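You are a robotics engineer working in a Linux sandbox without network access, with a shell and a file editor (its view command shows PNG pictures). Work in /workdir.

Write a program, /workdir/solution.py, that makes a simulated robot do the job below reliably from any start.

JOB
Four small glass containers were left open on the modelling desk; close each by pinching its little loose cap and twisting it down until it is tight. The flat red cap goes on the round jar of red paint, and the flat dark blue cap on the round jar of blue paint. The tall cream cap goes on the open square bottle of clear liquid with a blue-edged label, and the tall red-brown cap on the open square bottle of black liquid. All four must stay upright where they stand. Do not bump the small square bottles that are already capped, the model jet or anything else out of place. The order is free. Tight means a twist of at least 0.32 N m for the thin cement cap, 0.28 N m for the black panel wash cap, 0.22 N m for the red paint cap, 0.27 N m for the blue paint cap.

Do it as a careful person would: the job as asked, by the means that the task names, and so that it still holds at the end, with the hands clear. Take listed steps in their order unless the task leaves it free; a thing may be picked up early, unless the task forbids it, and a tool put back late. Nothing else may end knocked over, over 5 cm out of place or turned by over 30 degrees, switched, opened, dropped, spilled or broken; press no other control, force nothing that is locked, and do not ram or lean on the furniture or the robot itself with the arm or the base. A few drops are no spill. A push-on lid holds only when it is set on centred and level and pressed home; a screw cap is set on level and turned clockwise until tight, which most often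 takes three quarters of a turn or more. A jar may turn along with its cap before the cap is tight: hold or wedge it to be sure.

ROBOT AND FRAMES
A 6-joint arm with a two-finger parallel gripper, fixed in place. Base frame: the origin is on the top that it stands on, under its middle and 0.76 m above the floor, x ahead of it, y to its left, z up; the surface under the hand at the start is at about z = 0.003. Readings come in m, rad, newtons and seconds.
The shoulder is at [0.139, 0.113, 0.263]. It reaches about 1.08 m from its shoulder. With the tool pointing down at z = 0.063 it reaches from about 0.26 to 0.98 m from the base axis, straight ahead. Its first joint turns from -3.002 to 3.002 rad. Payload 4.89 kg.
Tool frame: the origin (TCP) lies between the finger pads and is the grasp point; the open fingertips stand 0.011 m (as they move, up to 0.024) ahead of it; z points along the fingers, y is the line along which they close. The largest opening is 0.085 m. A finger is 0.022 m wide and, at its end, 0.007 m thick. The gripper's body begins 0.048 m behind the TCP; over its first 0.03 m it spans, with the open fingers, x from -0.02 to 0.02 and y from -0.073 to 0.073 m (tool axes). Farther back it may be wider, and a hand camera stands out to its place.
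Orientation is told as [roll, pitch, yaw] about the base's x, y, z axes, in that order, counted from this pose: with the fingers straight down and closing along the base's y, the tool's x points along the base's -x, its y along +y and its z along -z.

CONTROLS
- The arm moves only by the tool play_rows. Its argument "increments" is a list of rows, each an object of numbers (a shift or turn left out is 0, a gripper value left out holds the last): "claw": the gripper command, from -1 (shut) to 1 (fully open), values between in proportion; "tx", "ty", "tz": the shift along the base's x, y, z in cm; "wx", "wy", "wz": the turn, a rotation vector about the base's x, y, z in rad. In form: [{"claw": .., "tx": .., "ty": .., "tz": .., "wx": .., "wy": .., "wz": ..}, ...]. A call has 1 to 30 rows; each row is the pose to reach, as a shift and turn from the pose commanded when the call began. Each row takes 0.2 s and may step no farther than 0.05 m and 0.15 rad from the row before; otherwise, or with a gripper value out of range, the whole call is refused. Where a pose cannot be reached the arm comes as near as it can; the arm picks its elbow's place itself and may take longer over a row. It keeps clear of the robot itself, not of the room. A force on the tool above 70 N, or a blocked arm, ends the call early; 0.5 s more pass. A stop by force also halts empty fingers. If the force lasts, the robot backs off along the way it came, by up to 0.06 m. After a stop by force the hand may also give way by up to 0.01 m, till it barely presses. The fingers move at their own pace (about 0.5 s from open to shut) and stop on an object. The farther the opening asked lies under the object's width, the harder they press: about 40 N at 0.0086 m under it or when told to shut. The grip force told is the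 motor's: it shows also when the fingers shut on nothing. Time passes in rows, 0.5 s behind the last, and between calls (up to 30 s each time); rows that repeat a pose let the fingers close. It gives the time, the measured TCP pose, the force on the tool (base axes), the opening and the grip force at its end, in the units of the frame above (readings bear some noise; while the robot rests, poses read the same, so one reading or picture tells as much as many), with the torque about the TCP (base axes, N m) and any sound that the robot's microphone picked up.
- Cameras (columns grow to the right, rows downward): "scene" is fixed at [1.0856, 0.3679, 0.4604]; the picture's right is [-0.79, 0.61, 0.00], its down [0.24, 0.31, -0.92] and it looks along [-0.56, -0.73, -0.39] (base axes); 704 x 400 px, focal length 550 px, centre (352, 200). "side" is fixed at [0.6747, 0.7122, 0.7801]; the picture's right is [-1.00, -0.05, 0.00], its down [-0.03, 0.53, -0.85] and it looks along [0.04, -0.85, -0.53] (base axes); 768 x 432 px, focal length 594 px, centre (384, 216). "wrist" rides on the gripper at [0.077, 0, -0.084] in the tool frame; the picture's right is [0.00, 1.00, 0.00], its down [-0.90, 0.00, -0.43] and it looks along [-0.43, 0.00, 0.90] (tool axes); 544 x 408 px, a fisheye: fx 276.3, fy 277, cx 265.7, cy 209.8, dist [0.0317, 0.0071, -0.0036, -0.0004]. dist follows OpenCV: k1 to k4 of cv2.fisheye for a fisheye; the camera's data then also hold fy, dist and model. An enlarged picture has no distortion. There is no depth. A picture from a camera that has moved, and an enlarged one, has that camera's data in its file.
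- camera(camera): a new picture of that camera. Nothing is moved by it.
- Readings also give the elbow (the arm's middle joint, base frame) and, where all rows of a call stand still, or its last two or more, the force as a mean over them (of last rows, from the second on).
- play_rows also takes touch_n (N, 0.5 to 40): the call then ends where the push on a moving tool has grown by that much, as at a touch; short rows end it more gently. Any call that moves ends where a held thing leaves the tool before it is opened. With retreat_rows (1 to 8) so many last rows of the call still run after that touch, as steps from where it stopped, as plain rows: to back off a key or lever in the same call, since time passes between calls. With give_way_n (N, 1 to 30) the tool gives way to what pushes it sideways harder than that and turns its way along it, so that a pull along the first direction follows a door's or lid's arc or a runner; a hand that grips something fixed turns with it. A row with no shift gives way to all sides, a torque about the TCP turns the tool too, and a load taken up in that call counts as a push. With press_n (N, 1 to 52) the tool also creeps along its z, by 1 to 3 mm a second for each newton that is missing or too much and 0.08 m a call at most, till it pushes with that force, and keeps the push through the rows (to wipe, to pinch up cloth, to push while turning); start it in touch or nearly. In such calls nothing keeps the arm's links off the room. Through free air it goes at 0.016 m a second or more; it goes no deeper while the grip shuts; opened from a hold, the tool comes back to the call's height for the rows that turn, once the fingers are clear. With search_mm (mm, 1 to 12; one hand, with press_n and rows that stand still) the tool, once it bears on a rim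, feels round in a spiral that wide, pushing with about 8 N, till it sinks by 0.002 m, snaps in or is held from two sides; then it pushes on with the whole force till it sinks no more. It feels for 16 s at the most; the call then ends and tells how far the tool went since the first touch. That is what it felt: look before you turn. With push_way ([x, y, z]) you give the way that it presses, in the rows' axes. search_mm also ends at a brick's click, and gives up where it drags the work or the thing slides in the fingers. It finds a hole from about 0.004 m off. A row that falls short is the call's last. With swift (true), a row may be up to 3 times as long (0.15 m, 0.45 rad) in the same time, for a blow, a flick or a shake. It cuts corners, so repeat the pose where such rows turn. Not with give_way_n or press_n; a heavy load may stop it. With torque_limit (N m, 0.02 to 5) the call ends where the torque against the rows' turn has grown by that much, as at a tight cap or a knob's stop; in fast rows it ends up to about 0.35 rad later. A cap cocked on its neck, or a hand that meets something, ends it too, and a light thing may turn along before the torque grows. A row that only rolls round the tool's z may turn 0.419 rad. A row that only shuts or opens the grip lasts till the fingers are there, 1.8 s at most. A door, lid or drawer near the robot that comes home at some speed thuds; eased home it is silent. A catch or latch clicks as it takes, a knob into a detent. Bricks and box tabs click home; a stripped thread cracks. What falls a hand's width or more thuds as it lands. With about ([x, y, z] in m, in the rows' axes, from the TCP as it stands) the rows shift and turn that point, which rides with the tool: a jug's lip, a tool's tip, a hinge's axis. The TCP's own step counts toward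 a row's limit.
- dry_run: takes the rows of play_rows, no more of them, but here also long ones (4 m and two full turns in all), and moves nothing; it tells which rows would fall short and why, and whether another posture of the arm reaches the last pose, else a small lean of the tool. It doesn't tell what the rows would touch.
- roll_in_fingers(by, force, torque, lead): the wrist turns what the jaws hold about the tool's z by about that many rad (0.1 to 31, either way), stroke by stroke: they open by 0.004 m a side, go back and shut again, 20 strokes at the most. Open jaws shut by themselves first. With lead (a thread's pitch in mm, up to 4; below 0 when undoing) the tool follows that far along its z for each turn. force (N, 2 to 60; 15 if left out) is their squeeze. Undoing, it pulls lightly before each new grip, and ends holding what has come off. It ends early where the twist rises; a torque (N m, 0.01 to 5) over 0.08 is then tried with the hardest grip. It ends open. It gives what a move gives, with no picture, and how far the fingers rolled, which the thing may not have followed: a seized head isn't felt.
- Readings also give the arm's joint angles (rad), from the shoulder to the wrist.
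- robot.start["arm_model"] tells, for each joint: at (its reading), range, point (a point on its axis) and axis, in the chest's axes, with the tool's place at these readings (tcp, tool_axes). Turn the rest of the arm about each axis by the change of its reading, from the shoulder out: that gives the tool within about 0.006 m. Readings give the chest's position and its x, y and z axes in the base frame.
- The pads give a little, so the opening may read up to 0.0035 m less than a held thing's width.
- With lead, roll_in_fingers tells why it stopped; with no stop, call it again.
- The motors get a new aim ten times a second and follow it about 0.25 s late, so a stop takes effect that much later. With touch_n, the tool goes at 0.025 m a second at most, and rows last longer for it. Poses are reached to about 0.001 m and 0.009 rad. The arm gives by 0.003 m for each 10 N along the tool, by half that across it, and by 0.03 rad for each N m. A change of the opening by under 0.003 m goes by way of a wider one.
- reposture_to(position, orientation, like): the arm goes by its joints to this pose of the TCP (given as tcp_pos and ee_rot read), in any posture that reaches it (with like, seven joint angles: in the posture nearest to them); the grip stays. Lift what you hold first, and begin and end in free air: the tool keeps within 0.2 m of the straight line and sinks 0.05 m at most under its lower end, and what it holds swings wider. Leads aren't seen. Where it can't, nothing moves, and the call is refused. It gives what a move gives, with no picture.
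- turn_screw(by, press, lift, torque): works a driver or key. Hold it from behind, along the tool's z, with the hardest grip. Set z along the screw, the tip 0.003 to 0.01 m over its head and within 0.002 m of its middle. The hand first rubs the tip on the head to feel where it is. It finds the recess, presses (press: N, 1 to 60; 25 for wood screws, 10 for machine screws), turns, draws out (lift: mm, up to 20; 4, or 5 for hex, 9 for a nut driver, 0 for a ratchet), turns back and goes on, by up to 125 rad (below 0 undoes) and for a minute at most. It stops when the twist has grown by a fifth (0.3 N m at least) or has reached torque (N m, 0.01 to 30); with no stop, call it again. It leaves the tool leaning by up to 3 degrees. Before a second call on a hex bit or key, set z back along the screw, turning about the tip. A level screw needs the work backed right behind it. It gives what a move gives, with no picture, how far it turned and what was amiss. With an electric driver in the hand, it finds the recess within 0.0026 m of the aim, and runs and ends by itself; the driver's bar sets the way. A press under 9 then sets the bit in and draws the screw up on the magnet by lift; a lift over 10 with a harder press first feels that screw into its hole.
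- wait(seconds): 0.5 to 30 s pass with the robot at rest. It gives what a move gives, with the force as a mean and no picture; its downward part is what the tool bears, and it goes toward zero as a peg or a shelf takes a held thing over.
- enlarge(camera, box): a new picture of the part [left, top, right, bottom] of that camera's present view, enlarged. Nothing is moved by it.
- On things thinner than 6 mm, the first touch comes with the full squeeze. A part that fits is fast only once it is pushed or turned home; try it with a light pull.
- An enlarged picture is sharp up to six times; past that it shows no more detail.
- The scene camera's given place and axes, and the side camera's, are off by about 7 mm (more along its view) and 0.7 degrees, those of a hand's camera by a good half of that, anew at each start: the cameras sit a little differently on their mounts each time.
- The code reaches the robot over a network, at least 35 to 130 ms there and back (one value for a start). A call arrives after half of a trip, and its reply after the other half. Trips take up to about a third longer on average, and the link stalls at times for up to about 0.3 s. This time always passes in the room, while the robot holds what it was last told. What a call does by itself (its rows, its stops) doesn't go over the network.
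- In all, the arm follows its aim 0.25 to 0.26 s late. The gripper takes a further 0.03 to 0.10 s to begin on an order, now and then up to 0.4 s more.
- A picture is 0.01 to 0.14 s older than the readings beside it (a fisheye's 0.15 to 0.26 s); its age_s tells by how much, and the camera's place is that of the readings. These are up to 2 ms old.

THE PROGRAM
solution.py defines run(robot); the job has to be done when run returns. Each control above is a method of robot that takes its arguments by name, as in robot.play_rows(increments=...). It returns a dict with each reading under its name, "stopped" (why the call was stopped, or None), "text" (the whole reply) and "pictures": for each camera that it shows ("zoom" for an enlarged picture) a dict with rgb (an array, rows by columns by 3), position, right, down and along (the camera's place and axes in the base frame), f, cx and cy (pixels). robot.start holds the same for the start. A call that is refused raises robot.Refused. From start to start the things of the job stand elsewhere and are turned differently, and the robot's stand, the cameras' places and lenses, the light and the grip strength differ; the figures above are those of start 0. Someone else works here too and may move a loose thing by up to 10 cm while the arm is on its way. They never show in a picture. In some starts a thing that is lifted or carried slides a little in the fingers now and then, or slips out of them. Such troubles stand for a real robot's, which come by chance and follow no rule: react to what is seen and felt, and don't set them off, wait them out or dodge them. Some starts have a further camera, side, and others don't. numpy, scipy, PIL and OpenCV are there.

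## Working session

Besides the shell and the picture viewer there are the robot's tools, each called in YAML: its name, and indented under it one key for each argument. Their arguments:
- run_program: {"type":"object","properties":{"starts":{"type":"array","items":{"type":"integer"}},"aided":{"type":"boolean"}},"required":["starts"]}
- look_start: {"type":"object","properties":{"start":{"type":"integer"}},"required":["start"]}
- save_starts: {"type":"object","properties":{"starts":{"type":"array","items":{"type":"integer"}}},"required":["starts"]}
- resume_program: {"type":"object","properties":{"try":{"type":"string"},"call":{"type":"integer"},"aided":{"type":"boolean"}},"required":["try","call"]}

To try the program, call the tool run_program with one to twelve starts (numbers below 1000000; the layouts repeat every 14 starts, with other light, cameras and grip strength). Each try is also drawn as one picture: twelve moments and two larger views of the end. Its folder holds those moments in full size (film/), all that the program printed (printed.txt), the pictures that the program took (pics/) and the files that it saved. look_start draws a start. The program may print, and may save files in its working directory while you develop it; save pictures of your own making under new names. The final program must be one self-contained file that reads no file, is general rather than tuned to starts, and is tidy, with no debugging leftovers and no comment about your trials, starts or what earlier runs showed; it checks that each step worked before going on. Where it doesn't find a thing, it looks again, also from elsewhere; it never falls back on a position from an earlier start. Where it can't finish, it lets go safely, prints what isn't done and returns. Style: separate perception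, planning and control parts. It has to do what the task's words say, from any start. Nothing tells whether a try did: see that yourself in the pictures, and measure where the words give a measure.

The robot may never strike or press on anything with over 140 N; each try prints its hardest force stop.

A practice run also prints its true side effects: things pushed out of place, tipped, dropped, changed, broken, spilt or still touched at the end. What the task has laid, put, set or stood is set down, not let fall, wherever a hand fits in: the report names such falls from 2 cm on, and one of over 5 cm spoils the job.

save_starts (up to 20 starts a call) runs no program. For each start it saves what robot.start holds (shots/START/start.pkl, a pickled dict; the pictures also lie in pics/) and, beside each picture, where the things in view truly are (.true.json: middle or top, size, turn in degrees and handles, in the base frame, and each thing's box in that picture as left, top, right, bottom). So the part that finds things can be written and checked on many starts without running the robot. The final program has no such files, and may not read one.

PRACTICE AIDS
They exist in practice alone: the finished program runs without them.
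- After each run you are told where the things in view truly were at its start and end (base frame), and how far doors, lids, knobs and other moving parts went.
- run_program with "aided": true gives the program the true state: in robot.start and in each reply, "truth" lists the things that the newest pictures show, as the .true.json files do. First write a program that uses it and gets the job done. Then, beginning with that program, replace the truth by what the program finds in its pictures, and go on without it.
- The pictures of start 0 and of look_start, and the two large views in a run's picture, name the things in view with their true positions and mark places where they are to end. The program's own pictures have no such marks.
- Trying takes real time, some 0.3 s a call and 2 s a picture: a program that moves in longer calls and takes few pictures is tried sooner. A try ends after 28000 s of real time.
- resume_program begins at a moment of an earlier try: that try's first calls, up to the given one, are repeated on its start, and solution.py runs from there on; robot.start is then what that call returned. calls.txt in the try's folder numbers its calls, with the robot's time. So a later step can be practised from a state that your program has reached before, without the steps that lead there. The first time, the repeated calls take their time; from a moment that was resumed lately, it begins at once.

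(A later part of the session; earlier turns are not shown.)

View /workdir/tmp/scene_0.png

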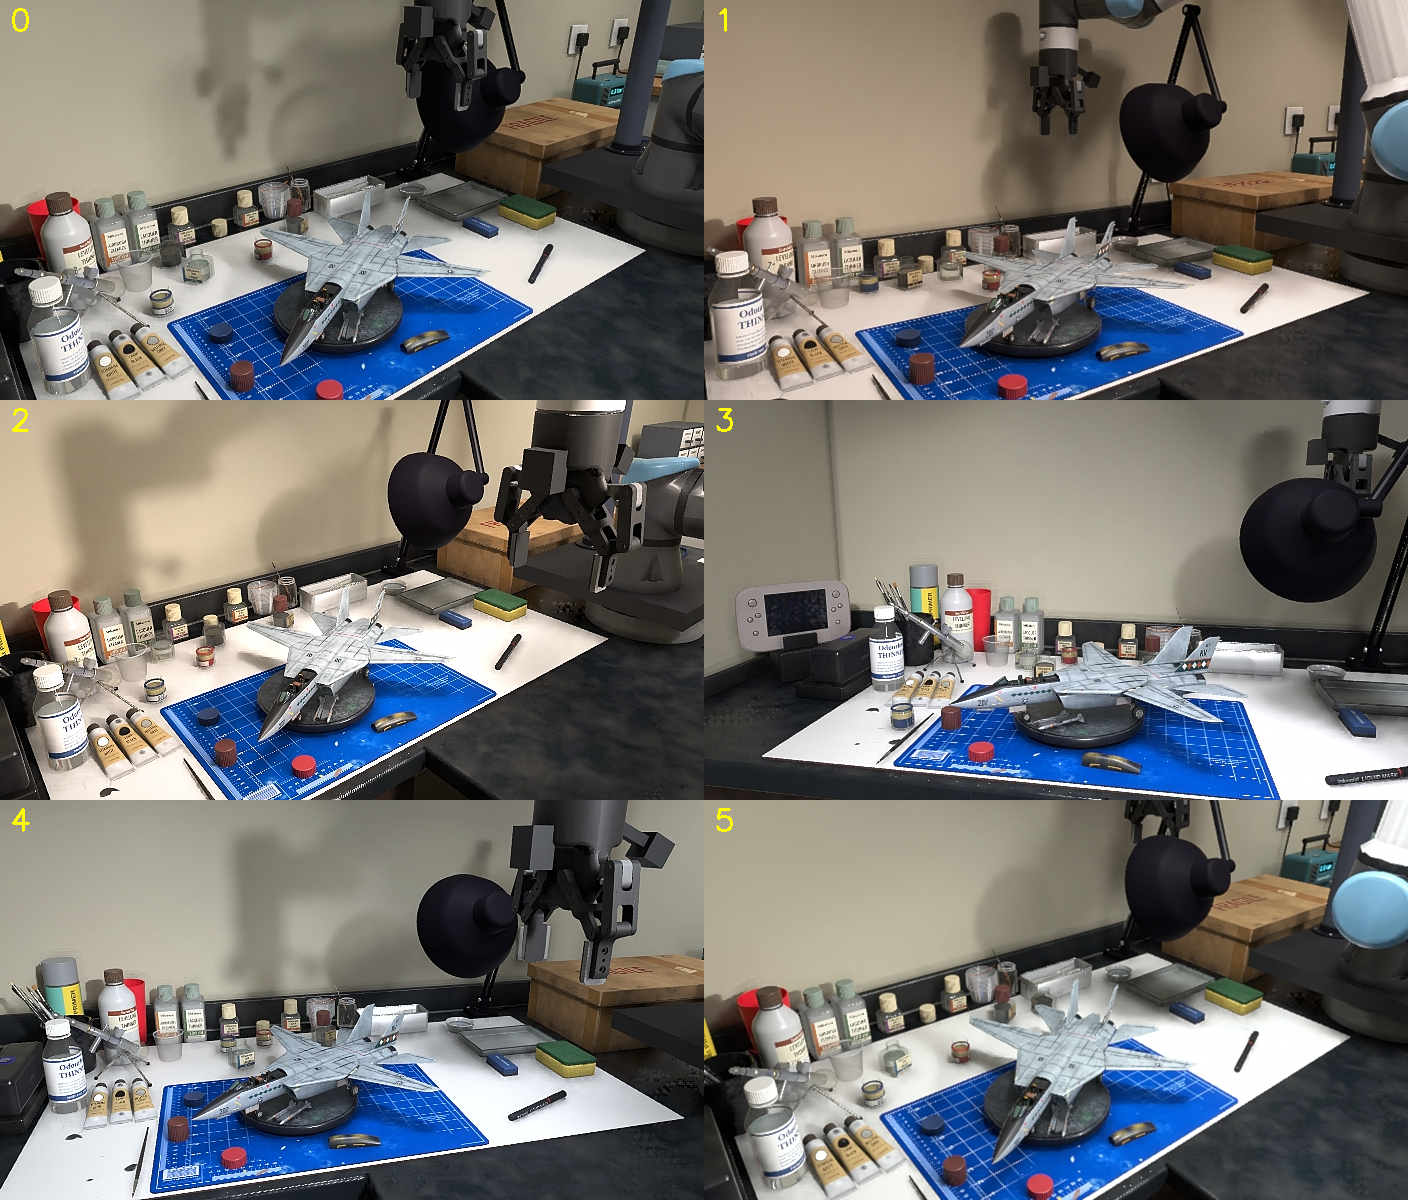

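View /workdir/tmp/scene_6.png

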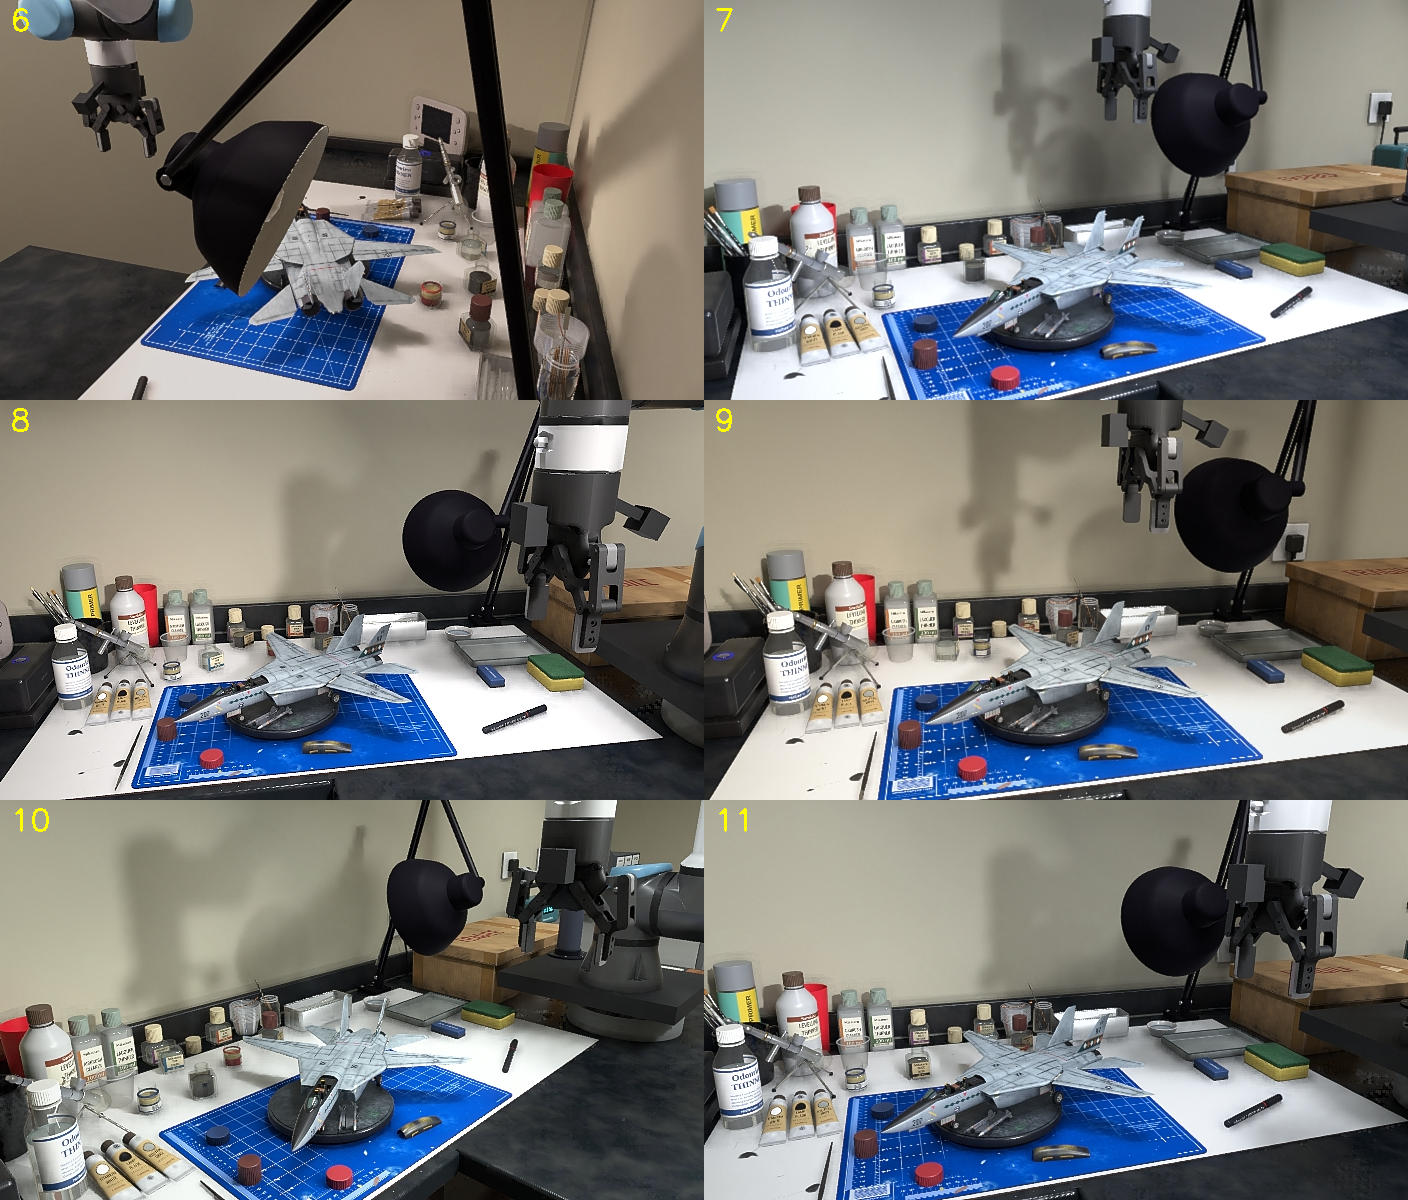

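View /workdir/tmp/side_0.png

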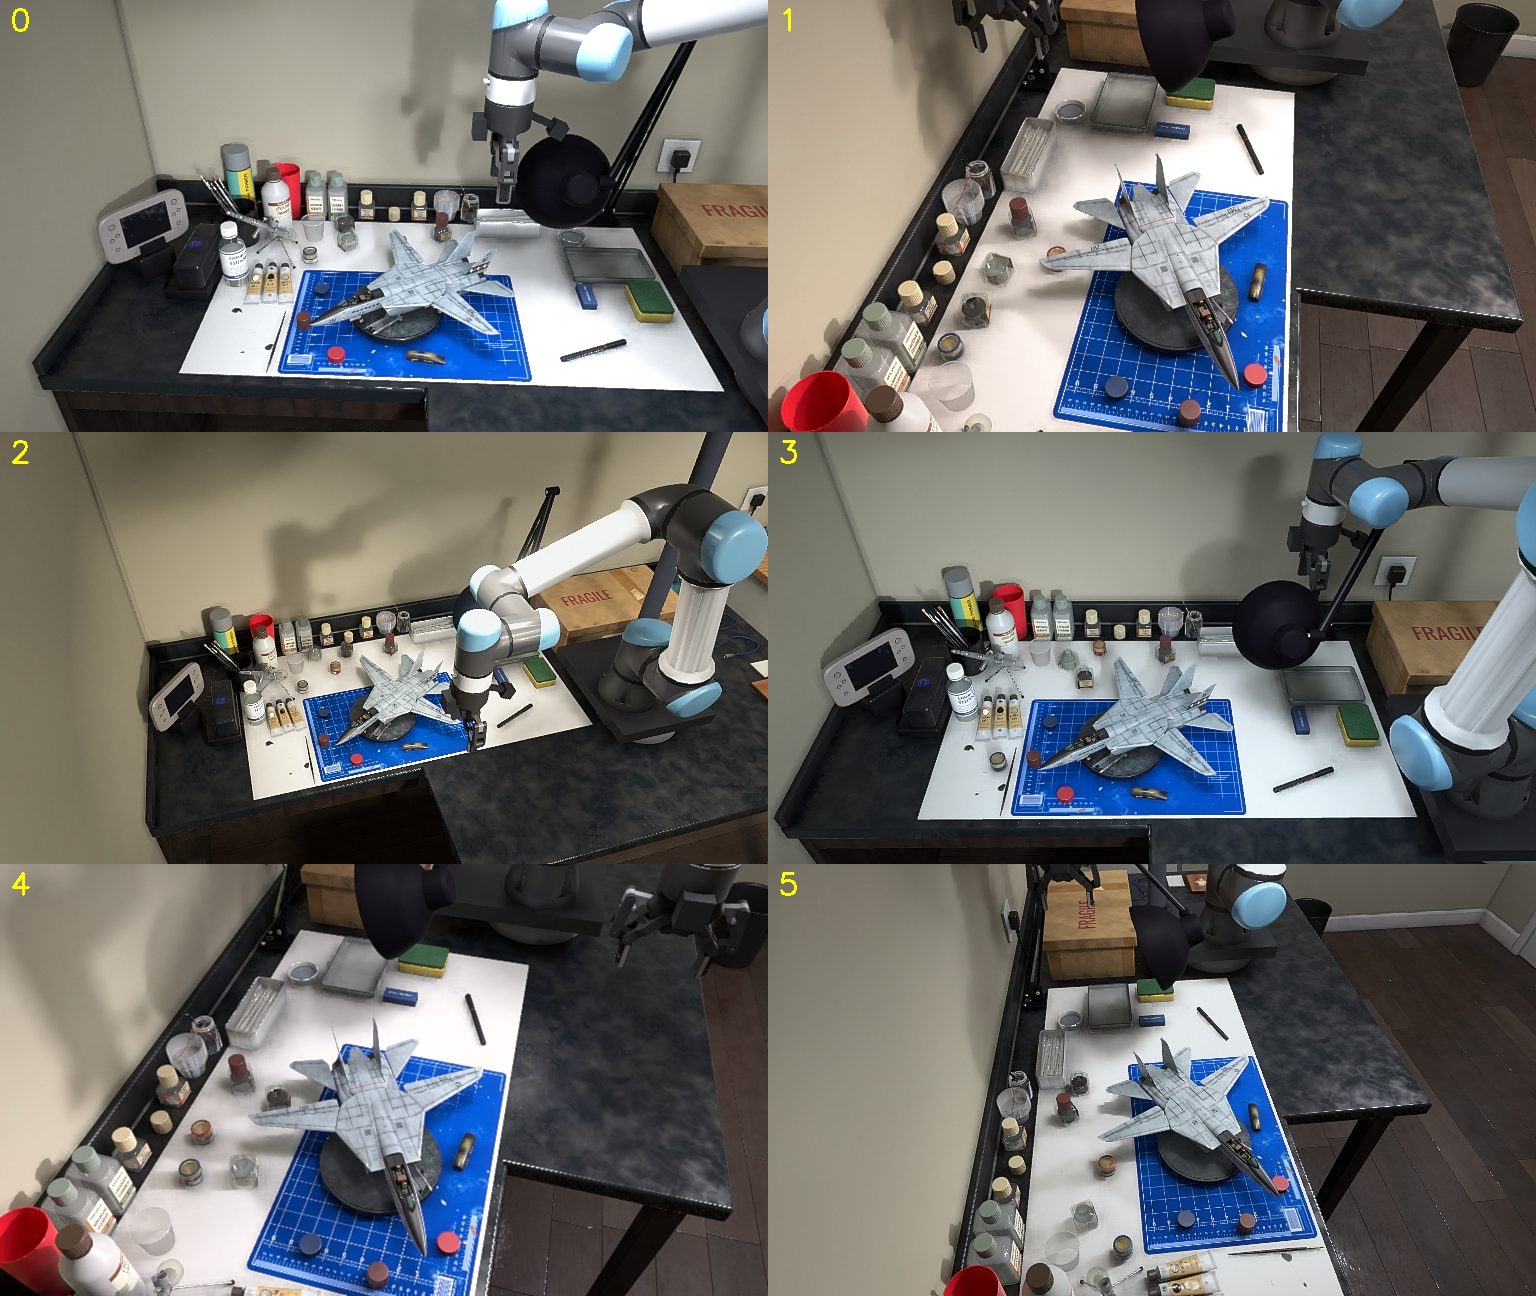

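View /workdir/tmp/side_12.png

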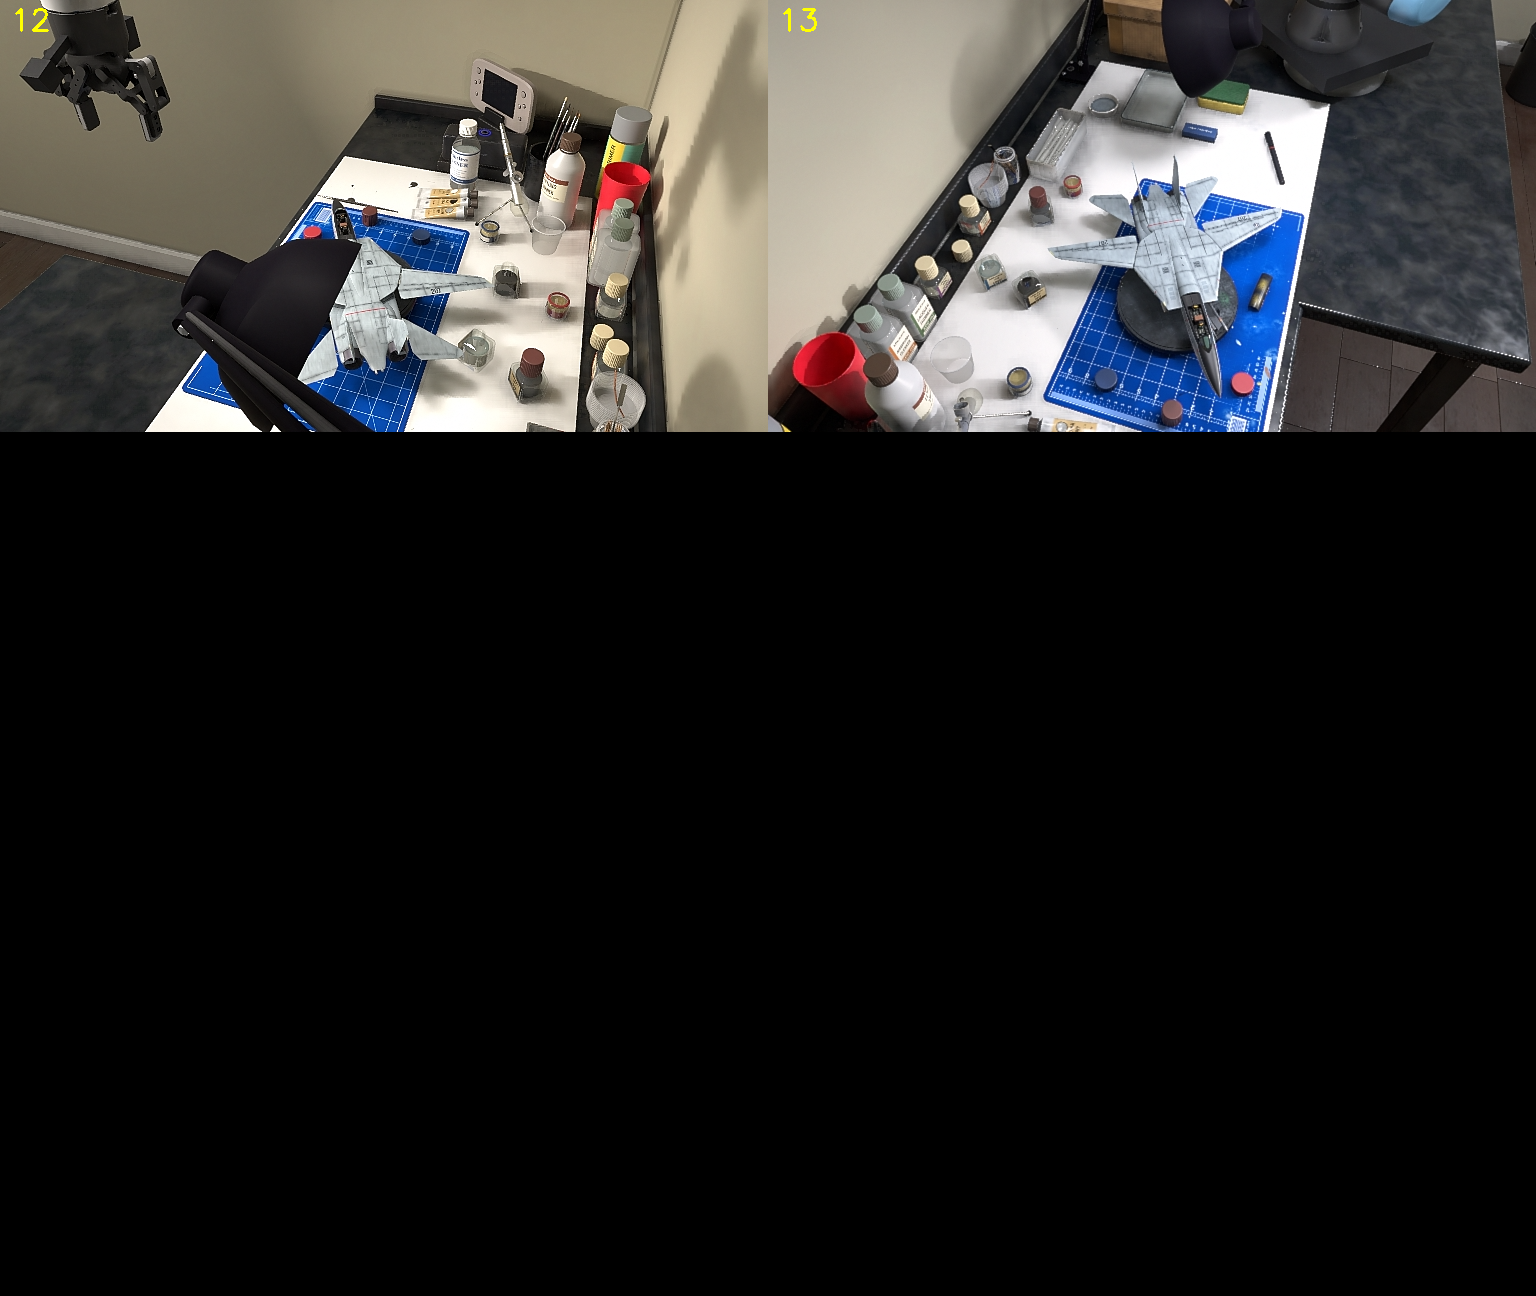

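View /workdir/tmp/scene_12.png

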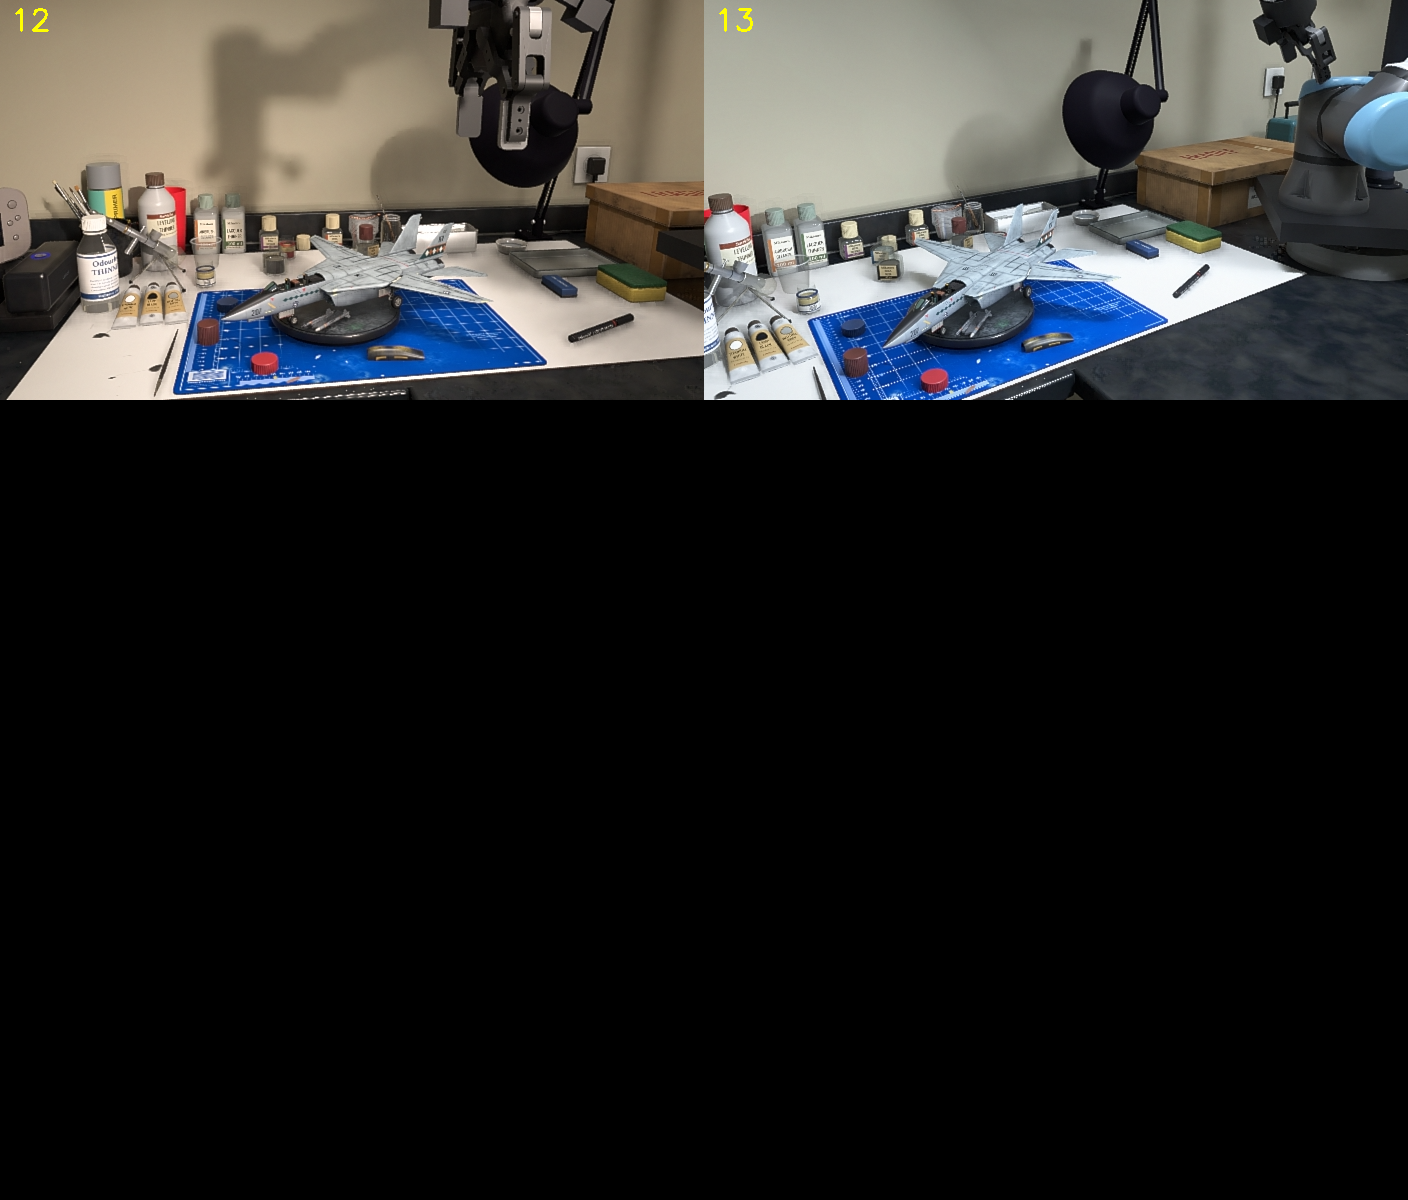

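```bash
mkdir -p /workdir/dev; cd /workdir; cat > dev/lib0.py <<'EOF'
import pickle, time
import numpy as np, cv2
from scipy.spatial.transform import Rotation as Rot
R0 = np.diag([-1.0, 1.0, -1.0])
def rot_of(e): return Rot.from_euler('xyz', e).as_matrix() @ R0
def Rz(a): return Rot.from_rotvec([0,0,a]).as_matrix()
class Arm:
    def __init__(s, robot):
        s.r = robot; s.last = robot.start; s.log = []; s.n=0
    @property
    def p(s): return np.array(s.last['tcp_pos'], float)
    @property
    def R(s): return rot_of(s.last['ee_rot'])
    def take(s, rep, tag=''):
        if 'tcp_pos' in rep: s.last = rep
        s.log.append((tag, rep))
        if 'tcp_pos' in rep:
            print(tag, 't', rep.get('time'), 'p', rep['tcp_pos'], 'rot', rep['ee_rot'], 'F', rep['force'], 'T', rep['ft_torque'], 'w', rep['width'], 'ff', rep['finger_force'], 'q6', rep['joint angles'][-1], 'stop', rep['stopped'], list(rep.get('pictures', {})))
        return rep
    def rows(s, rows, tag='', **kw):
        return s.take(s.r.play_rows(increments=rows, **kw), tag)
    def go(s, p, R=None, step=0.03, claw=None, tag='go', hold=1, rv=None, **kw):
        p = np.array(p, float)
        if rv is None:
            rv = Rot.from_matrix((s.R if R is None else R) @ s.R.T).as_rotvec()
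        rv=np.array(rv,float)
        d = p - s.p
        n = max(1, int(np.ceil(max(np.linalg.norm(d)/step, np.linalg.norm(rv)/0.14))))
        calls = int(np.ceil(n/28)); m = int(np.ceil(n/calls))
        for c in range(calls):
            rows = []
            for i in list(range(1, m+1)) + [m]*hold:
                f = i/m/calls
                row = dict(tx=d[0]*f*100, ty=d[1]*f*100, tz=d[2]*f*100, wx=rv[0]*f, wy=rv[1]*f, wz=rv[2]*f)
                if claw is not None: row['claw'] = claw
                rows.append(row)
            rep = s.rows(rows, tag, **kw)
            if rep['stopped']: break
        return rep
    def grip(s, w, tag='grip'):
        return s.rows([dict(claw=float(np.clip(w/0.085*2-1,-1,1)))]*2, tag)
    def cam(s, c='wrist', tag='cam'):
        rep = s.r.camera(camera=c); rep['_pose']={k:s.last[k] for k in ('tcp_pos','ee_rot','joint angles','width')}; s.log.append((tag, rep)); return rep
    def zoom(s, c, box, tag='zoom'):
        rep = s.r.enlarge(camera=c, box=[int(b) for b in box]); rep['_pose']={k:s.last[k] for k in ('tcp_pos','ee_rot','joint angles','width')}; rep['_box']=box; rep['_cam']=c; s.log.append((tag, rep)); return rep
    def save(s):
        pickle.dump(s.log, open('log.pkl', 'wb'))
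def project(pic, P):
    P = np.atleast_2d(P) - np.array(pic['position'])
    x, y, z = P @ np.array(pic['right']), P @ np.array(pic['down']), P @ np.array(pic['along'])
    if pic.get('model') == 'fisheye':
        r = np.hypot(x, y) + 1e-12; t = np.arctan2(r, z); k = pic['dist']
        td = t*(1 + k[0]*t**2 + k[1]*t**4 + k[2]*t**6 + k[3]*t**8)
        return np.c_[pic['f']*td*x/r + pic['cx'], pic['fy']*td*y/r + pic['cy']]
    return np.c_[pic['f']*x/z + pic['cx'], pic['f']*y/z + pic['cy']]
EOF
cat > dev/e1.py <<'EOF'
def run(robot):
    a = Arm(robot)
    try:
        st = robot.start
        print([k for k in st])
        a.log.append(('start', st))
        def zoom_at(c, P, half, tag):
            pic = st['pictures'][c] if c!='wrist' else a.cam('wrist')['pictures']['wrist']
            u = project(pic, P)[0]
            rep = a.zoom(c, [u[0]-half, u[1]-half*0.75, u[0]+half, u[1]+half*0.75], tag)
            print(rep['text']); print({k:(v if k!='rgb' else v.shape) for k,v in rep['pictures']['zoom'].items()})
        rep=a.go([0.72,0.12,0.25], R0)
        print(rep['text']); print(list(rep))
        for yaw in (0.0,):
            for w in (0.085,0.03):
                a.grip(w)
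                a.cam('scene','hand'); a.cam('wrist','hand')
        a.go([0.80,-0.10,0.20], R0)
        a.cam('wrist','v')
        zoom_at('wrist',[0.8,-0.04,0.018],45,'redcap')
        zoom_at('wrist',[0.87,-0.12,0.03],45,'browncap')
        a.go([0.78,-0.38,0.20], R0)
        a.grip(0.085)
        rep=a.cam('wrist','v'); print(rep['text']); print(list(rep))
        zoom_at('wrist',[0.782,-0.384,0.04],45,'redjar')
        zoom_at('wrist',[0.735,-0.45,0.04],45,'black')
        zoom_at('wrist',[0.831,-0.459,0.04],45,'cement')
        zoom_at('wrist',[0.89,-0.33,0.04],45,'bluejar')
        zoom_at('wrist',[0.75,-0.42,0.04],150,'wide')
        a.go([0.72,-0.40,0.20], Rz(-0.8)@R0)
        zoom_at('wrist',[0.69,-0.52,0.03],60,'cream')
        rep=a.cam('side'); 
        for t in rep.get('truth',[]): print(t)
    finally:
        a.save()
EOF
cat dev/lib0.py dev/e1.py > solution.py
```

```text
(no output)
```

run_program:
  starts: [2]
  aided: true

```text
start 2: the program ran to its end; ended at 16 s after 30 calls; force stops 0; side effects: none; picture: runs/002_start2/film.png
truly, at the start (base frame, m): black panel wash middle [0.735, -0.45, 0.028], turned -29.0 degrees; thin cement middle [0.831, -0.459, 0.028], turned 71.0 degrees; red paint jar middle [0.782, -0.384, 0.024], turned 73.0 degrees; blue paint jar middle [0.89, -0.33, 0.024], turned 180.0 degrees; grey panel wash middle [0.6, -0.43, 0.028], turned -150.0 degrees; port wing middle [0.567, -0.087, 0.072], turned -138.0 degrees; cockpit canopy middle [0.64, -0.044, 0.012], turned 172.0 degrees; missile pylon middle [0.72, -0.105, 0.031], turned -136.0 degrees; red paint cap middle [0.8, -0.04, 0.012], turned 180.0 degrees; port wheel middle [0.613, -0.144, 0.035], turned -150.0 degrees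; desk lamp shade middle [0.395, -0.19, 0.283], turned to 0.0 degrees (shut 0.0, open 45.0); model jet middle [0.686, -0.159, 0.075], turned -150.0 degrees; port tailplane middle [0.519, -0.177, 0.061], turned to 0.0 degrees (shut 0.0, open 16.0); work mat middle [0.679, -0.148, 0.004], turned 180.0 degrees; turntable plate middle [0.697, -0.162, 0.02], turned to -0.0 degrees (shut 0.0, open 360.0); paint turntable middle [0.697, -0.162, 0.009], turned -180.0 degrees
truly, at the end (base frame, m): black panel wash middle [0.735, -0.45, 0.028], turned -29.0 degrees; thin cement middle [0.831, -0.459, 0.028], turned 71.0 degrees; red paint jar middle [0.782, -0.384, 0.024], turned 73.0 degrees; blue paint jar middle [0.89, -0.33, 0.024], turned 180.0 degrees; grey panel wash middle [0.6, -0.43, 0.028], turned -150.0 degrees; starboard wing middle [0.69, -0.298, 0.072], turned 18.0 degrees; grey panel wash cap middle [0.6, -0.43, 0.056], turned -150.0 degrees; starboard wing spar middle [0.685, -0.254, 0.072], turned to 0.0 degrees (shut 48.0, open 0.0); decal softener cap middle [0.78, -0.53, 0.053], turned -180.0 degrees; lacquer thinner cap middle [0.85, -0.526, 0.103], turned -180.0 degrees; quick cement cap middle [0.65, -0.53, 0.053], turned -180.0 degrees; starboard tailplane middle [0.589, -0.296, 0.061], turned to 0.0 degrees (shut 0.0, open 16.0); thin cement cap middle [0.711, -0.52, 0.013], turned -180.0 degrees; decal softener middle [0.78, -0.53, 0.025], turned 180.0 degrees; quick cement middle [0.65, -0.53, 0.025], turned 180.0 degrees; copper wire middle [0.581, -0.532, 0.061], turned -176.0 degrees
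truly, parts that move: desk lamp shade turns from 0 (shut) to 45 (open) degrees: 0 at the start, 0 to 0 on the way, 0 at the end; port tailplane turns from 0 (shut) to 16 (open) degrees: 0 at the start, 0 to 0 on the way, 0 at the end; turntable plate turns from 0 (shut) to 360 (open) degrees: -0 at the start, -0 to -0 on the way, -0 at the end; port wing spar turns from 48 (shut) to 0 (open) degrees: 0 at the start, 0 to 0 on the way, 0 at the end; airbrush trigger slides from 0 (shut) to 3 (open) mm: -0 at the start, -0 to -0 on the way, -0 at the end; starboard wing spar turns from 48 (shut) to 0 (open) degrees: 0 at the start, 0 to 0 on the way, 0 at the end; starboard tailplane turns from 0 (shut) to 16 (open) degrees: 0 at the start, 0 to 0 on the way, 0 at the end
 'rgb': (544, 544, 3)}
{'name': 'black panel wash', 'centre': [0.735, -0.45, 0.028], 'size': [0.038, 0.037, 0.05], 'yaw': -29.0, 'tilt': 0, 'foot_top_z': [0.003, 0.053]}
{'name': 'thin cement', 'centre': [0.831, -0.459, 0.028], 'size': [0.038, 0.037, 0.05], 'yaw': 71.0, 'tilt': 0, 'foot_top_z': [0.003, 0.053]}
{'name': 'red paint jar', 'centre': [0.782, -0.384, 0.024], 'size': [0.032, 0.032, 0.042], 'yaw': 73.0, 'tilt': 0, 'foot_top_z': [0.003, 0.045]}
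{'name': 'blue paint jar', 'centre': [0.89, -0.33, 0.024], 'size': [0.032, 0.032, 0.042], 'yaw': 180.0, 'tilt': 0, 'foot_top_z': [0.003, 0.045]}
{'name': 'grey panel wash', 'centre': [0.6, -0.43, 0.028], 'size': [0.038, 0.037, 0.05], 'yaw': -150.0, 'tilt': 0, 'foot_top_z': [0.003, 0.053]}
{'name': 'starboard wing', 'centre': [0.69, -0.298, 0.072], 'size': [0.061, 0.005, 0.132], 'yaw': 18.0, 'tilt': 90, 'foot_top_z': [0.069, 0.075]}
{'name': 'grey panel wash cap', 'centre': [0.6, -0.43, 0.056], 'size': [0.027, 0.027, 0.026], 'yaw': -150.0, 'tilt': 0, 'foot_top_z': [0.043, 0.069]}
{'name': 'starboard wing spar', 'centre': [0.685, -0.254, 0.072], 'handles': [[0.693, -0.277, 0.072]], 'moves': 'turns', 'axis': [0.0, 0.0, -1.0], 'pivot': [0.677, -0.229, 0.072], 'now': 0.0, 'shut_open': [48.0, 0.0]}
{'name': 'decal softener cap', 'centre': [0.78, -0.53, 0.053], 'size': [0.027, 0.027, 0.026], 'yaw': -180.0, 'tilt': 0, 'foot_top_z': [0.04, 0.066]}
{'name': 'lacquer thinner cap', 'centre': [0.85, -0.526, 0.103], 'size': [0.028, 0.028, 0.025], 'yaw': -180.0, 'tilt': 0, 'foot_top_z': [0.09, 0.115]}
{'name': 'quick cement cap', 'centre': [0.65, -0.53, 0.053], 'size': [0.027, 0.027, 0.026], 'yaw': -180.0, 'tilt': 0, 'foot_top_z': [0.04, 0.066]}
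{'name': 'starboard tailplane', 'centre': [0.589, -0.296, 0.061], 'handles': [[0.573, -0.318, 0.061]], 'moves': 'turns', 'axis': [0.5, -0.86, 0.0], 'pivot': [0.584, -0.273, 0.061], 'now': 0.0, 'shut_open': [0.0, 16.0]}
{'name': 'thin cement cap', 'centre': [0.711, -0.52, 0.013], 'size': [0.027, 0.027, 0.026], 'yaw': -180.0, 'tilt': 0, 'foot_top_z': [0.0, 0.026]}
{'name': 'decal softener', 'centre': [0.78, -0.53, 0.025], 'size': [0.038, 0.037, 0.05], 'yaw': 180.0, 'tilt': 0, 'foot_top_z': [0.0, 0.05]}
{'name': 'quick cement', 'centre': [0.65, -0.53, 0.025], 'size': [0.038, 0.037, 0.05], 'yaw': 180.0, 'tilt': 0, 'foot_top_z': [0.0, 0.05]}
{'name': 'copper wire', 'centre': [0.581, -0.532, 0.061], 'size': [0.068, 0.016, 0.005], 'yaw': -176.0, 'tilt': 123, 'foot_top_z': [0.051, 0.072]}
```

```bash
cd /workdir/runs/002_start2; ls . pics | head -70; cut -c1-330 printed.txt | head -48; cat calls.txt | head -8
```

```text
.:
calls.txt
film
film.png
log.pkl
pics
printed.txt
solution.py

pics:
000_scene.json
000_scene.png
000_side.json
000_side.png
000_wrist.json
000_wrist.png
003_scene.json
003_scene.png
004_wrist.json
004_wrist.png
006_scene.json
006_scene.png
007_wrist.json
007_wrist.png
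009_wrist.json
009_wrist.png
010_wrist.json
010_wrist.png
011_zoom.json
011_zoom.png
012_wrist.json
012_wrist.png
013_zoom.json
013_zoom.png
017_wrist.json
017_wrist.png
018_wrist.json
018_wrist.png
019_zoom.json
019_zoom.png
020_wrist.json
020_wrist.png
021_zoom.json
021_zoom.png
022_wrist.json
022_wrist.png
023_zoom.json
023_zoom.png
024_wrist.json
024_wrist.png
025_zoom.json
025_zoom.png
026_wrist.json
026_wrist.png
027_zoom.json
027_zoom.png
029_wrist.json
029_wrist.png
031_zoom.json
031_zoom.png
032_side.json
032_side.png
['stopped', 'text', 'time', 'tcp_pos', 'ee_rot', 'force', 'ft_torque', 'width', 'finger_force', 'joint angles', 'elbow', 'chest position', 'chest axes', 'truth', 'pictures', 'arm_model']
go t 1.8 p [0.7192, 0.1203, 0.2479] rot [0.0, 0.0, 0.0] F [0.0, 0.5, 0.4] T [0.02, 0.04, -0.03] w 0.0852 ff 0.1 q6 -0.021 stop None []
time: 1.8
tcp_pos: [0.7192, 0.1203, 0.2479]
ee_rot: [0.0, 0.0, 0.0]
force: [0.0, 0.5, 0.4]
ft_torque: [0.02, 0.04, -0.03]
width: 0.0852
finger_force: 0.1
joint angles: [-0.021, 0.476, 0.0, 1.489, 1.965, 1.571, -0.021]
elbow: [0.256, 0.0014, 0.6384]
joints allow a turn about the tool's z of: [2.967, -2.967]
chest position: [-0.0, -0.0002, 0.2631]
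chest axes: [[1.0, -0.0001, 0.0], [0.0001, 1.0, 0.0], [0.0, 0.0, 1.0]]
['stopped', 'text', 'time', 'tcp_pos', 'ee_rot', 'force', 'ft_torque', 'width', 'finger_force', 'joint angles', 'elbow', "joints allow a turn about the tool's z of", 'chest position', 'chest axes', 'truth', 'pictures']
grip t 2.8 p [0.7191, 0.1204, 0.2481] rot [0.0, 0.0, 0.0] F [0.1, -0.2, 0.9] T [-0.01, 0.0, 0.02] w 0.0852 ff 0.0 q6 -0.021 stop None []
grip t 4.5 p [0.7191, 0.1204, 0.2481] rot [0.0, 0.0, 0.0] F [-0.2, 0.2, 0.4] T [0.01, 0.01, -0.02] w 0.03 ff 0.0 q6 -0.021 stop None []
go t 7.4 p [0.8007, -0.1006, 0.201] rot [0.0, 0.0, 0.0] F [0.4, 0.1, -0.1] T [0.03, -0.04, -0.02] w 0.03 ff 0.0 q6 -0.316 stop None []
5.58 times; it has an f, cx and cy of its own
{'position': array([ 0.7234, -0.1014,  0.2856]), 'right': array([2.e-04, 1.e+00, 6.e-04]), 'down': array([ 9.034e-01, -5.000e-04,  4.287e-01]), 'along': array([ 4.287e-01,  4.000e-04, -9.034e-01]), 'f': 1540.9, 'cx': -80.0, 'cy': 539.9, 'age_s': 0.163, 'rgb': (544, 544, 3)}
5.90 times; it has an f, cx and cy of its own
{'position': array([ 0.7234, -0.1014,  0.2856]), 'right': array([2.e-04, 1.e+00, 6.e-04]), 'down': array([ 9.034e-01, -5.000e-04,  4.287e-01]), 'along': array([ 4.287e-01,  5.000e-04, -9.034e-01]), 'f': 1629.0, 'cx': 380.2, 'cy': 143.0, 'age_s': 0.167, 'rgb': (544, 544, 3)}
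go t 10.9 p [0.7806, -0.3809, 0.2016] rot [0.0, 0.0, 0.0] F [-0.1, 0.8, -0.3] T [0.02, -0.03, -0.01] w 0.03 ff 0.1 q6 -0.651 stop None []
grip t 12.3 p [0.7807, -0.3808, 0.2016] rot [0.0, 0.0, 0.0] F [-0.5, -0.4, -0.2] T [-0.03, 0.0, 0.01] w 0.0854 ff 0.0 q6 -0.651 stop None []
taken
['stopped', 'text', 'taken', 'truth', 'pictures', '_pose']
5.87 times; it has an f, cx and cy of its own
{'position': array([ 0.7034, -0.3813,  0.2863]), 'right': array([-2.e-04,  1.e+00,  1.e-03]), 'down': array([ 9.035e-01, -2.000e-04,  4.287e-01]), 'along': array([ 0.4287,  0.001 , -0.9035]), 'f': 1622.4, 'cx': 294.7, 'cy': 499.6, 'age_s': 0.175, 'rgb': (544, 544, 3)}
5.15 times; it has an f, cx and cy of its own
{'position': array([ 0.7034, -0.3813,  0.2863]), 'right': array([-2.e-04,  1.e+00,  1.e-03]), 'down': array([ 9.035e-01, -2.000e-04,  4.287e-01]), 'along': array([ 0.4287,  0.001 , -0.9035]), 'f': 1423.7, 'cx': 709.4, 'cy': 757.9, 'age_s': 0.155, 'rgb': (544, 544, 3)}
5.53 times; it has an f, cx and cy of its own
{'position': array([ 0.7034, -0.3813,  0.2863]), 'right': array([-2.e-04,  1.e+00,  1.e-03]), 'down': array([ 9.035e-01, -2.000e-04,  4.287e-01]), 'along': array([ 0.4287,  0.001 , -0.9035]), 'f': 1527.2, 'cx': 720.0, 'cy': 217.0, 'age_s': 0.159, 'rgb': (544, 544, 3)}
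5.65 times; it has an f, cx and cy of its own
{'position': array([ 0.7034, -0.3813,  0.2863]), 'right': array([-2.e-04,  1.e+00,  9.e-04]), 'down': array([ 9.035e-01, -2.000e-04,  4.287e-01]), 'along': array([ 0.4287,  0.001 , -0.9035]), 'f': 1561.1, 'cx': -1.7, 'cy': -62.6, 'age_s': 0.173, 'rgb': (544, 544, 3)}
1.35 times; it has an f, cx and cy of its own
{'position': array([ 0.7034, -0.3813,  0.2863]), 'right': array([-2.e-04,  1.e+00,  1.e-03]), 'down': array([ 9.035e-01, -2.000e-04,  4.287e-01]), 'along': array([ 0.4287,  0.001 , -0.9035]), 'f': 373.5, 'cx': 368.5, 'cy': 413.4, 'age_s': 0.176, 'rgb': (544, 544, 3)}
go t 15.8 p [0.7195, -0.399, 0.1988] rot [0.005, -0.004, -0.801] F [0.4, 0.2, -0.8] T [0.01, -0.02, 0.01] w 0.0854 ff 0.1 q6 0.08 stop None []
3.89 times; it has an f, cx and cy of its own
{'position': array([ 0.6649, -0.3442,  0.2829]), 'right': array([0.7174, 0.6966, 0.0032]), 'down': array([ 0.6272, -0.6479,  0.4323]), 'along': array([ 0.3032, -0.3081, -0.9018]), 'f': 1073.8, 'cx': 687.2, 'cy': 191.3, 'age_s': 0.179, 'rgb': (544, 544, 3)}
{'name': 'black panel wash', 'centre': [0.735, -0.45, 0.028], 'size': [0.038, 0.037, 0.05], 'yaw': -29.0, 'tilt': 0, 'foot_top_z': [0.003, 0.053]}
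{'name': 'thin cement', 'centre': [0.831, -0.459, 0.028], 'size': [0.038, 0.037, 0.05], 'yaw': 71.0, 'tilt': 0, 'foot_top_z': [0.003, 0.053]}
{'name': 'red paint jar', 'centre': [0.782, -0.384, 0.024], 'size': [0.032, 0.032, 0.042], 'yaw': 73.0, 'tilt': 0, 'foot_top_z': [0.003, 0.045]}
{'name': 'blue paint jar', 'centre': [0.89, -0.33, 0.024], 'size': [0.032, 0.032, 0.042], 'yaw': 180.0, 'tilt': 0, 'foot_top_z': [0.003, 0.045]}
{'name': 'grey panel wash', 'centre': [0.6, -0.43, 0.028], 'size': [0.038, 0.037, 0.05], 'yaw': -150.0, 'tilt': 0, 'foot_top_z': [0.003, 0.053]}
{'name': 'starboard wing', 'centre': [0.69, -0.298, 0.072], 'size': [0.061, 0.005, 0.132], 'yaw': 18.0, 'tilt': 90, 'foot_top_z': [0.069, 0.075]}
{'name': 'grey panel wash cap', 'centre': [0.6, -0.43, 0.056], 'size': [0.027, 0.027, 0.026], 'yaw': -150.0, 'tilt': 0, 'foot_top_z': [0.043, 0.069]}
{'name': 'starboard wing spar', 'centre': [0.685, -0.254, 0.072], 'handles': [[0.693, -0.277, 0.072]], 'moves': 'turns', 'axis': [0.0, 0.0, -1.0], 'pivot': [0.677, -0.229, 0.072], 'now': 0.0, 'shut_open': [48.0, 0.0]}
{'name': 'decal softener cap', 'centre': [0.78, -0.53, 0.053], 'size': [0.027, 0.027, 0.026], 'yaw': -180.0, 'tilt': 0, 'foot_top_z': [0.04, 0.066]}
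1 1.8 s play_rows
2 2.8 s play_rows
3 3.0 s camera
4 3.1 s camera
5 4.5 s play_rows
6 4.6 s camera
7 4.8 s camera
8 7.4 s play_rows
```

```bash
cd /workdir; cat > dev/mont.py <<'EOF'
import sys, cv2, numpy as np
def mont(ims, cols, size=None):
    if size: ims=[cv2.resize(i,(size,int(round(i.shape[0]*size/i.shape[1]))),interpolation=cv2.INTER_AREA) for i in ims]
    h=max(i.shape[0] for i in ims); w=max(i.shape[1] for i in ims)
    rows=(len(ims)+cols-1)//cols
    out=np.zeros((h*rows,w*cols,3),np.uint8)
    for k,i in enumerate(ims):
        if i.ndim==2: i=cv2.cvtColor(i,cv2.COLOR_GRAY2BGR)
        out[k//cols*h:k//cols*h+i.shape[0],k%cols*w:k%cols*w+i.shape[1]]=i
    return out
if __name__=='__main__':
    out,cols,size=sys.argv[1],int(sys.argv[2]),int(sys.argv[3])
    cv2.imwrite(out,mont([cv2.imread(f) for f in sys.argv[4:]],cols,size))
EOF
P=runs/002_start2/pics; python3 dev/mont.py tmp/a.png 3 460 $P/{011,013,019,021,023,025,027,031}_zoom.png $P/017_wrist.png
```

```text
(no output)
```

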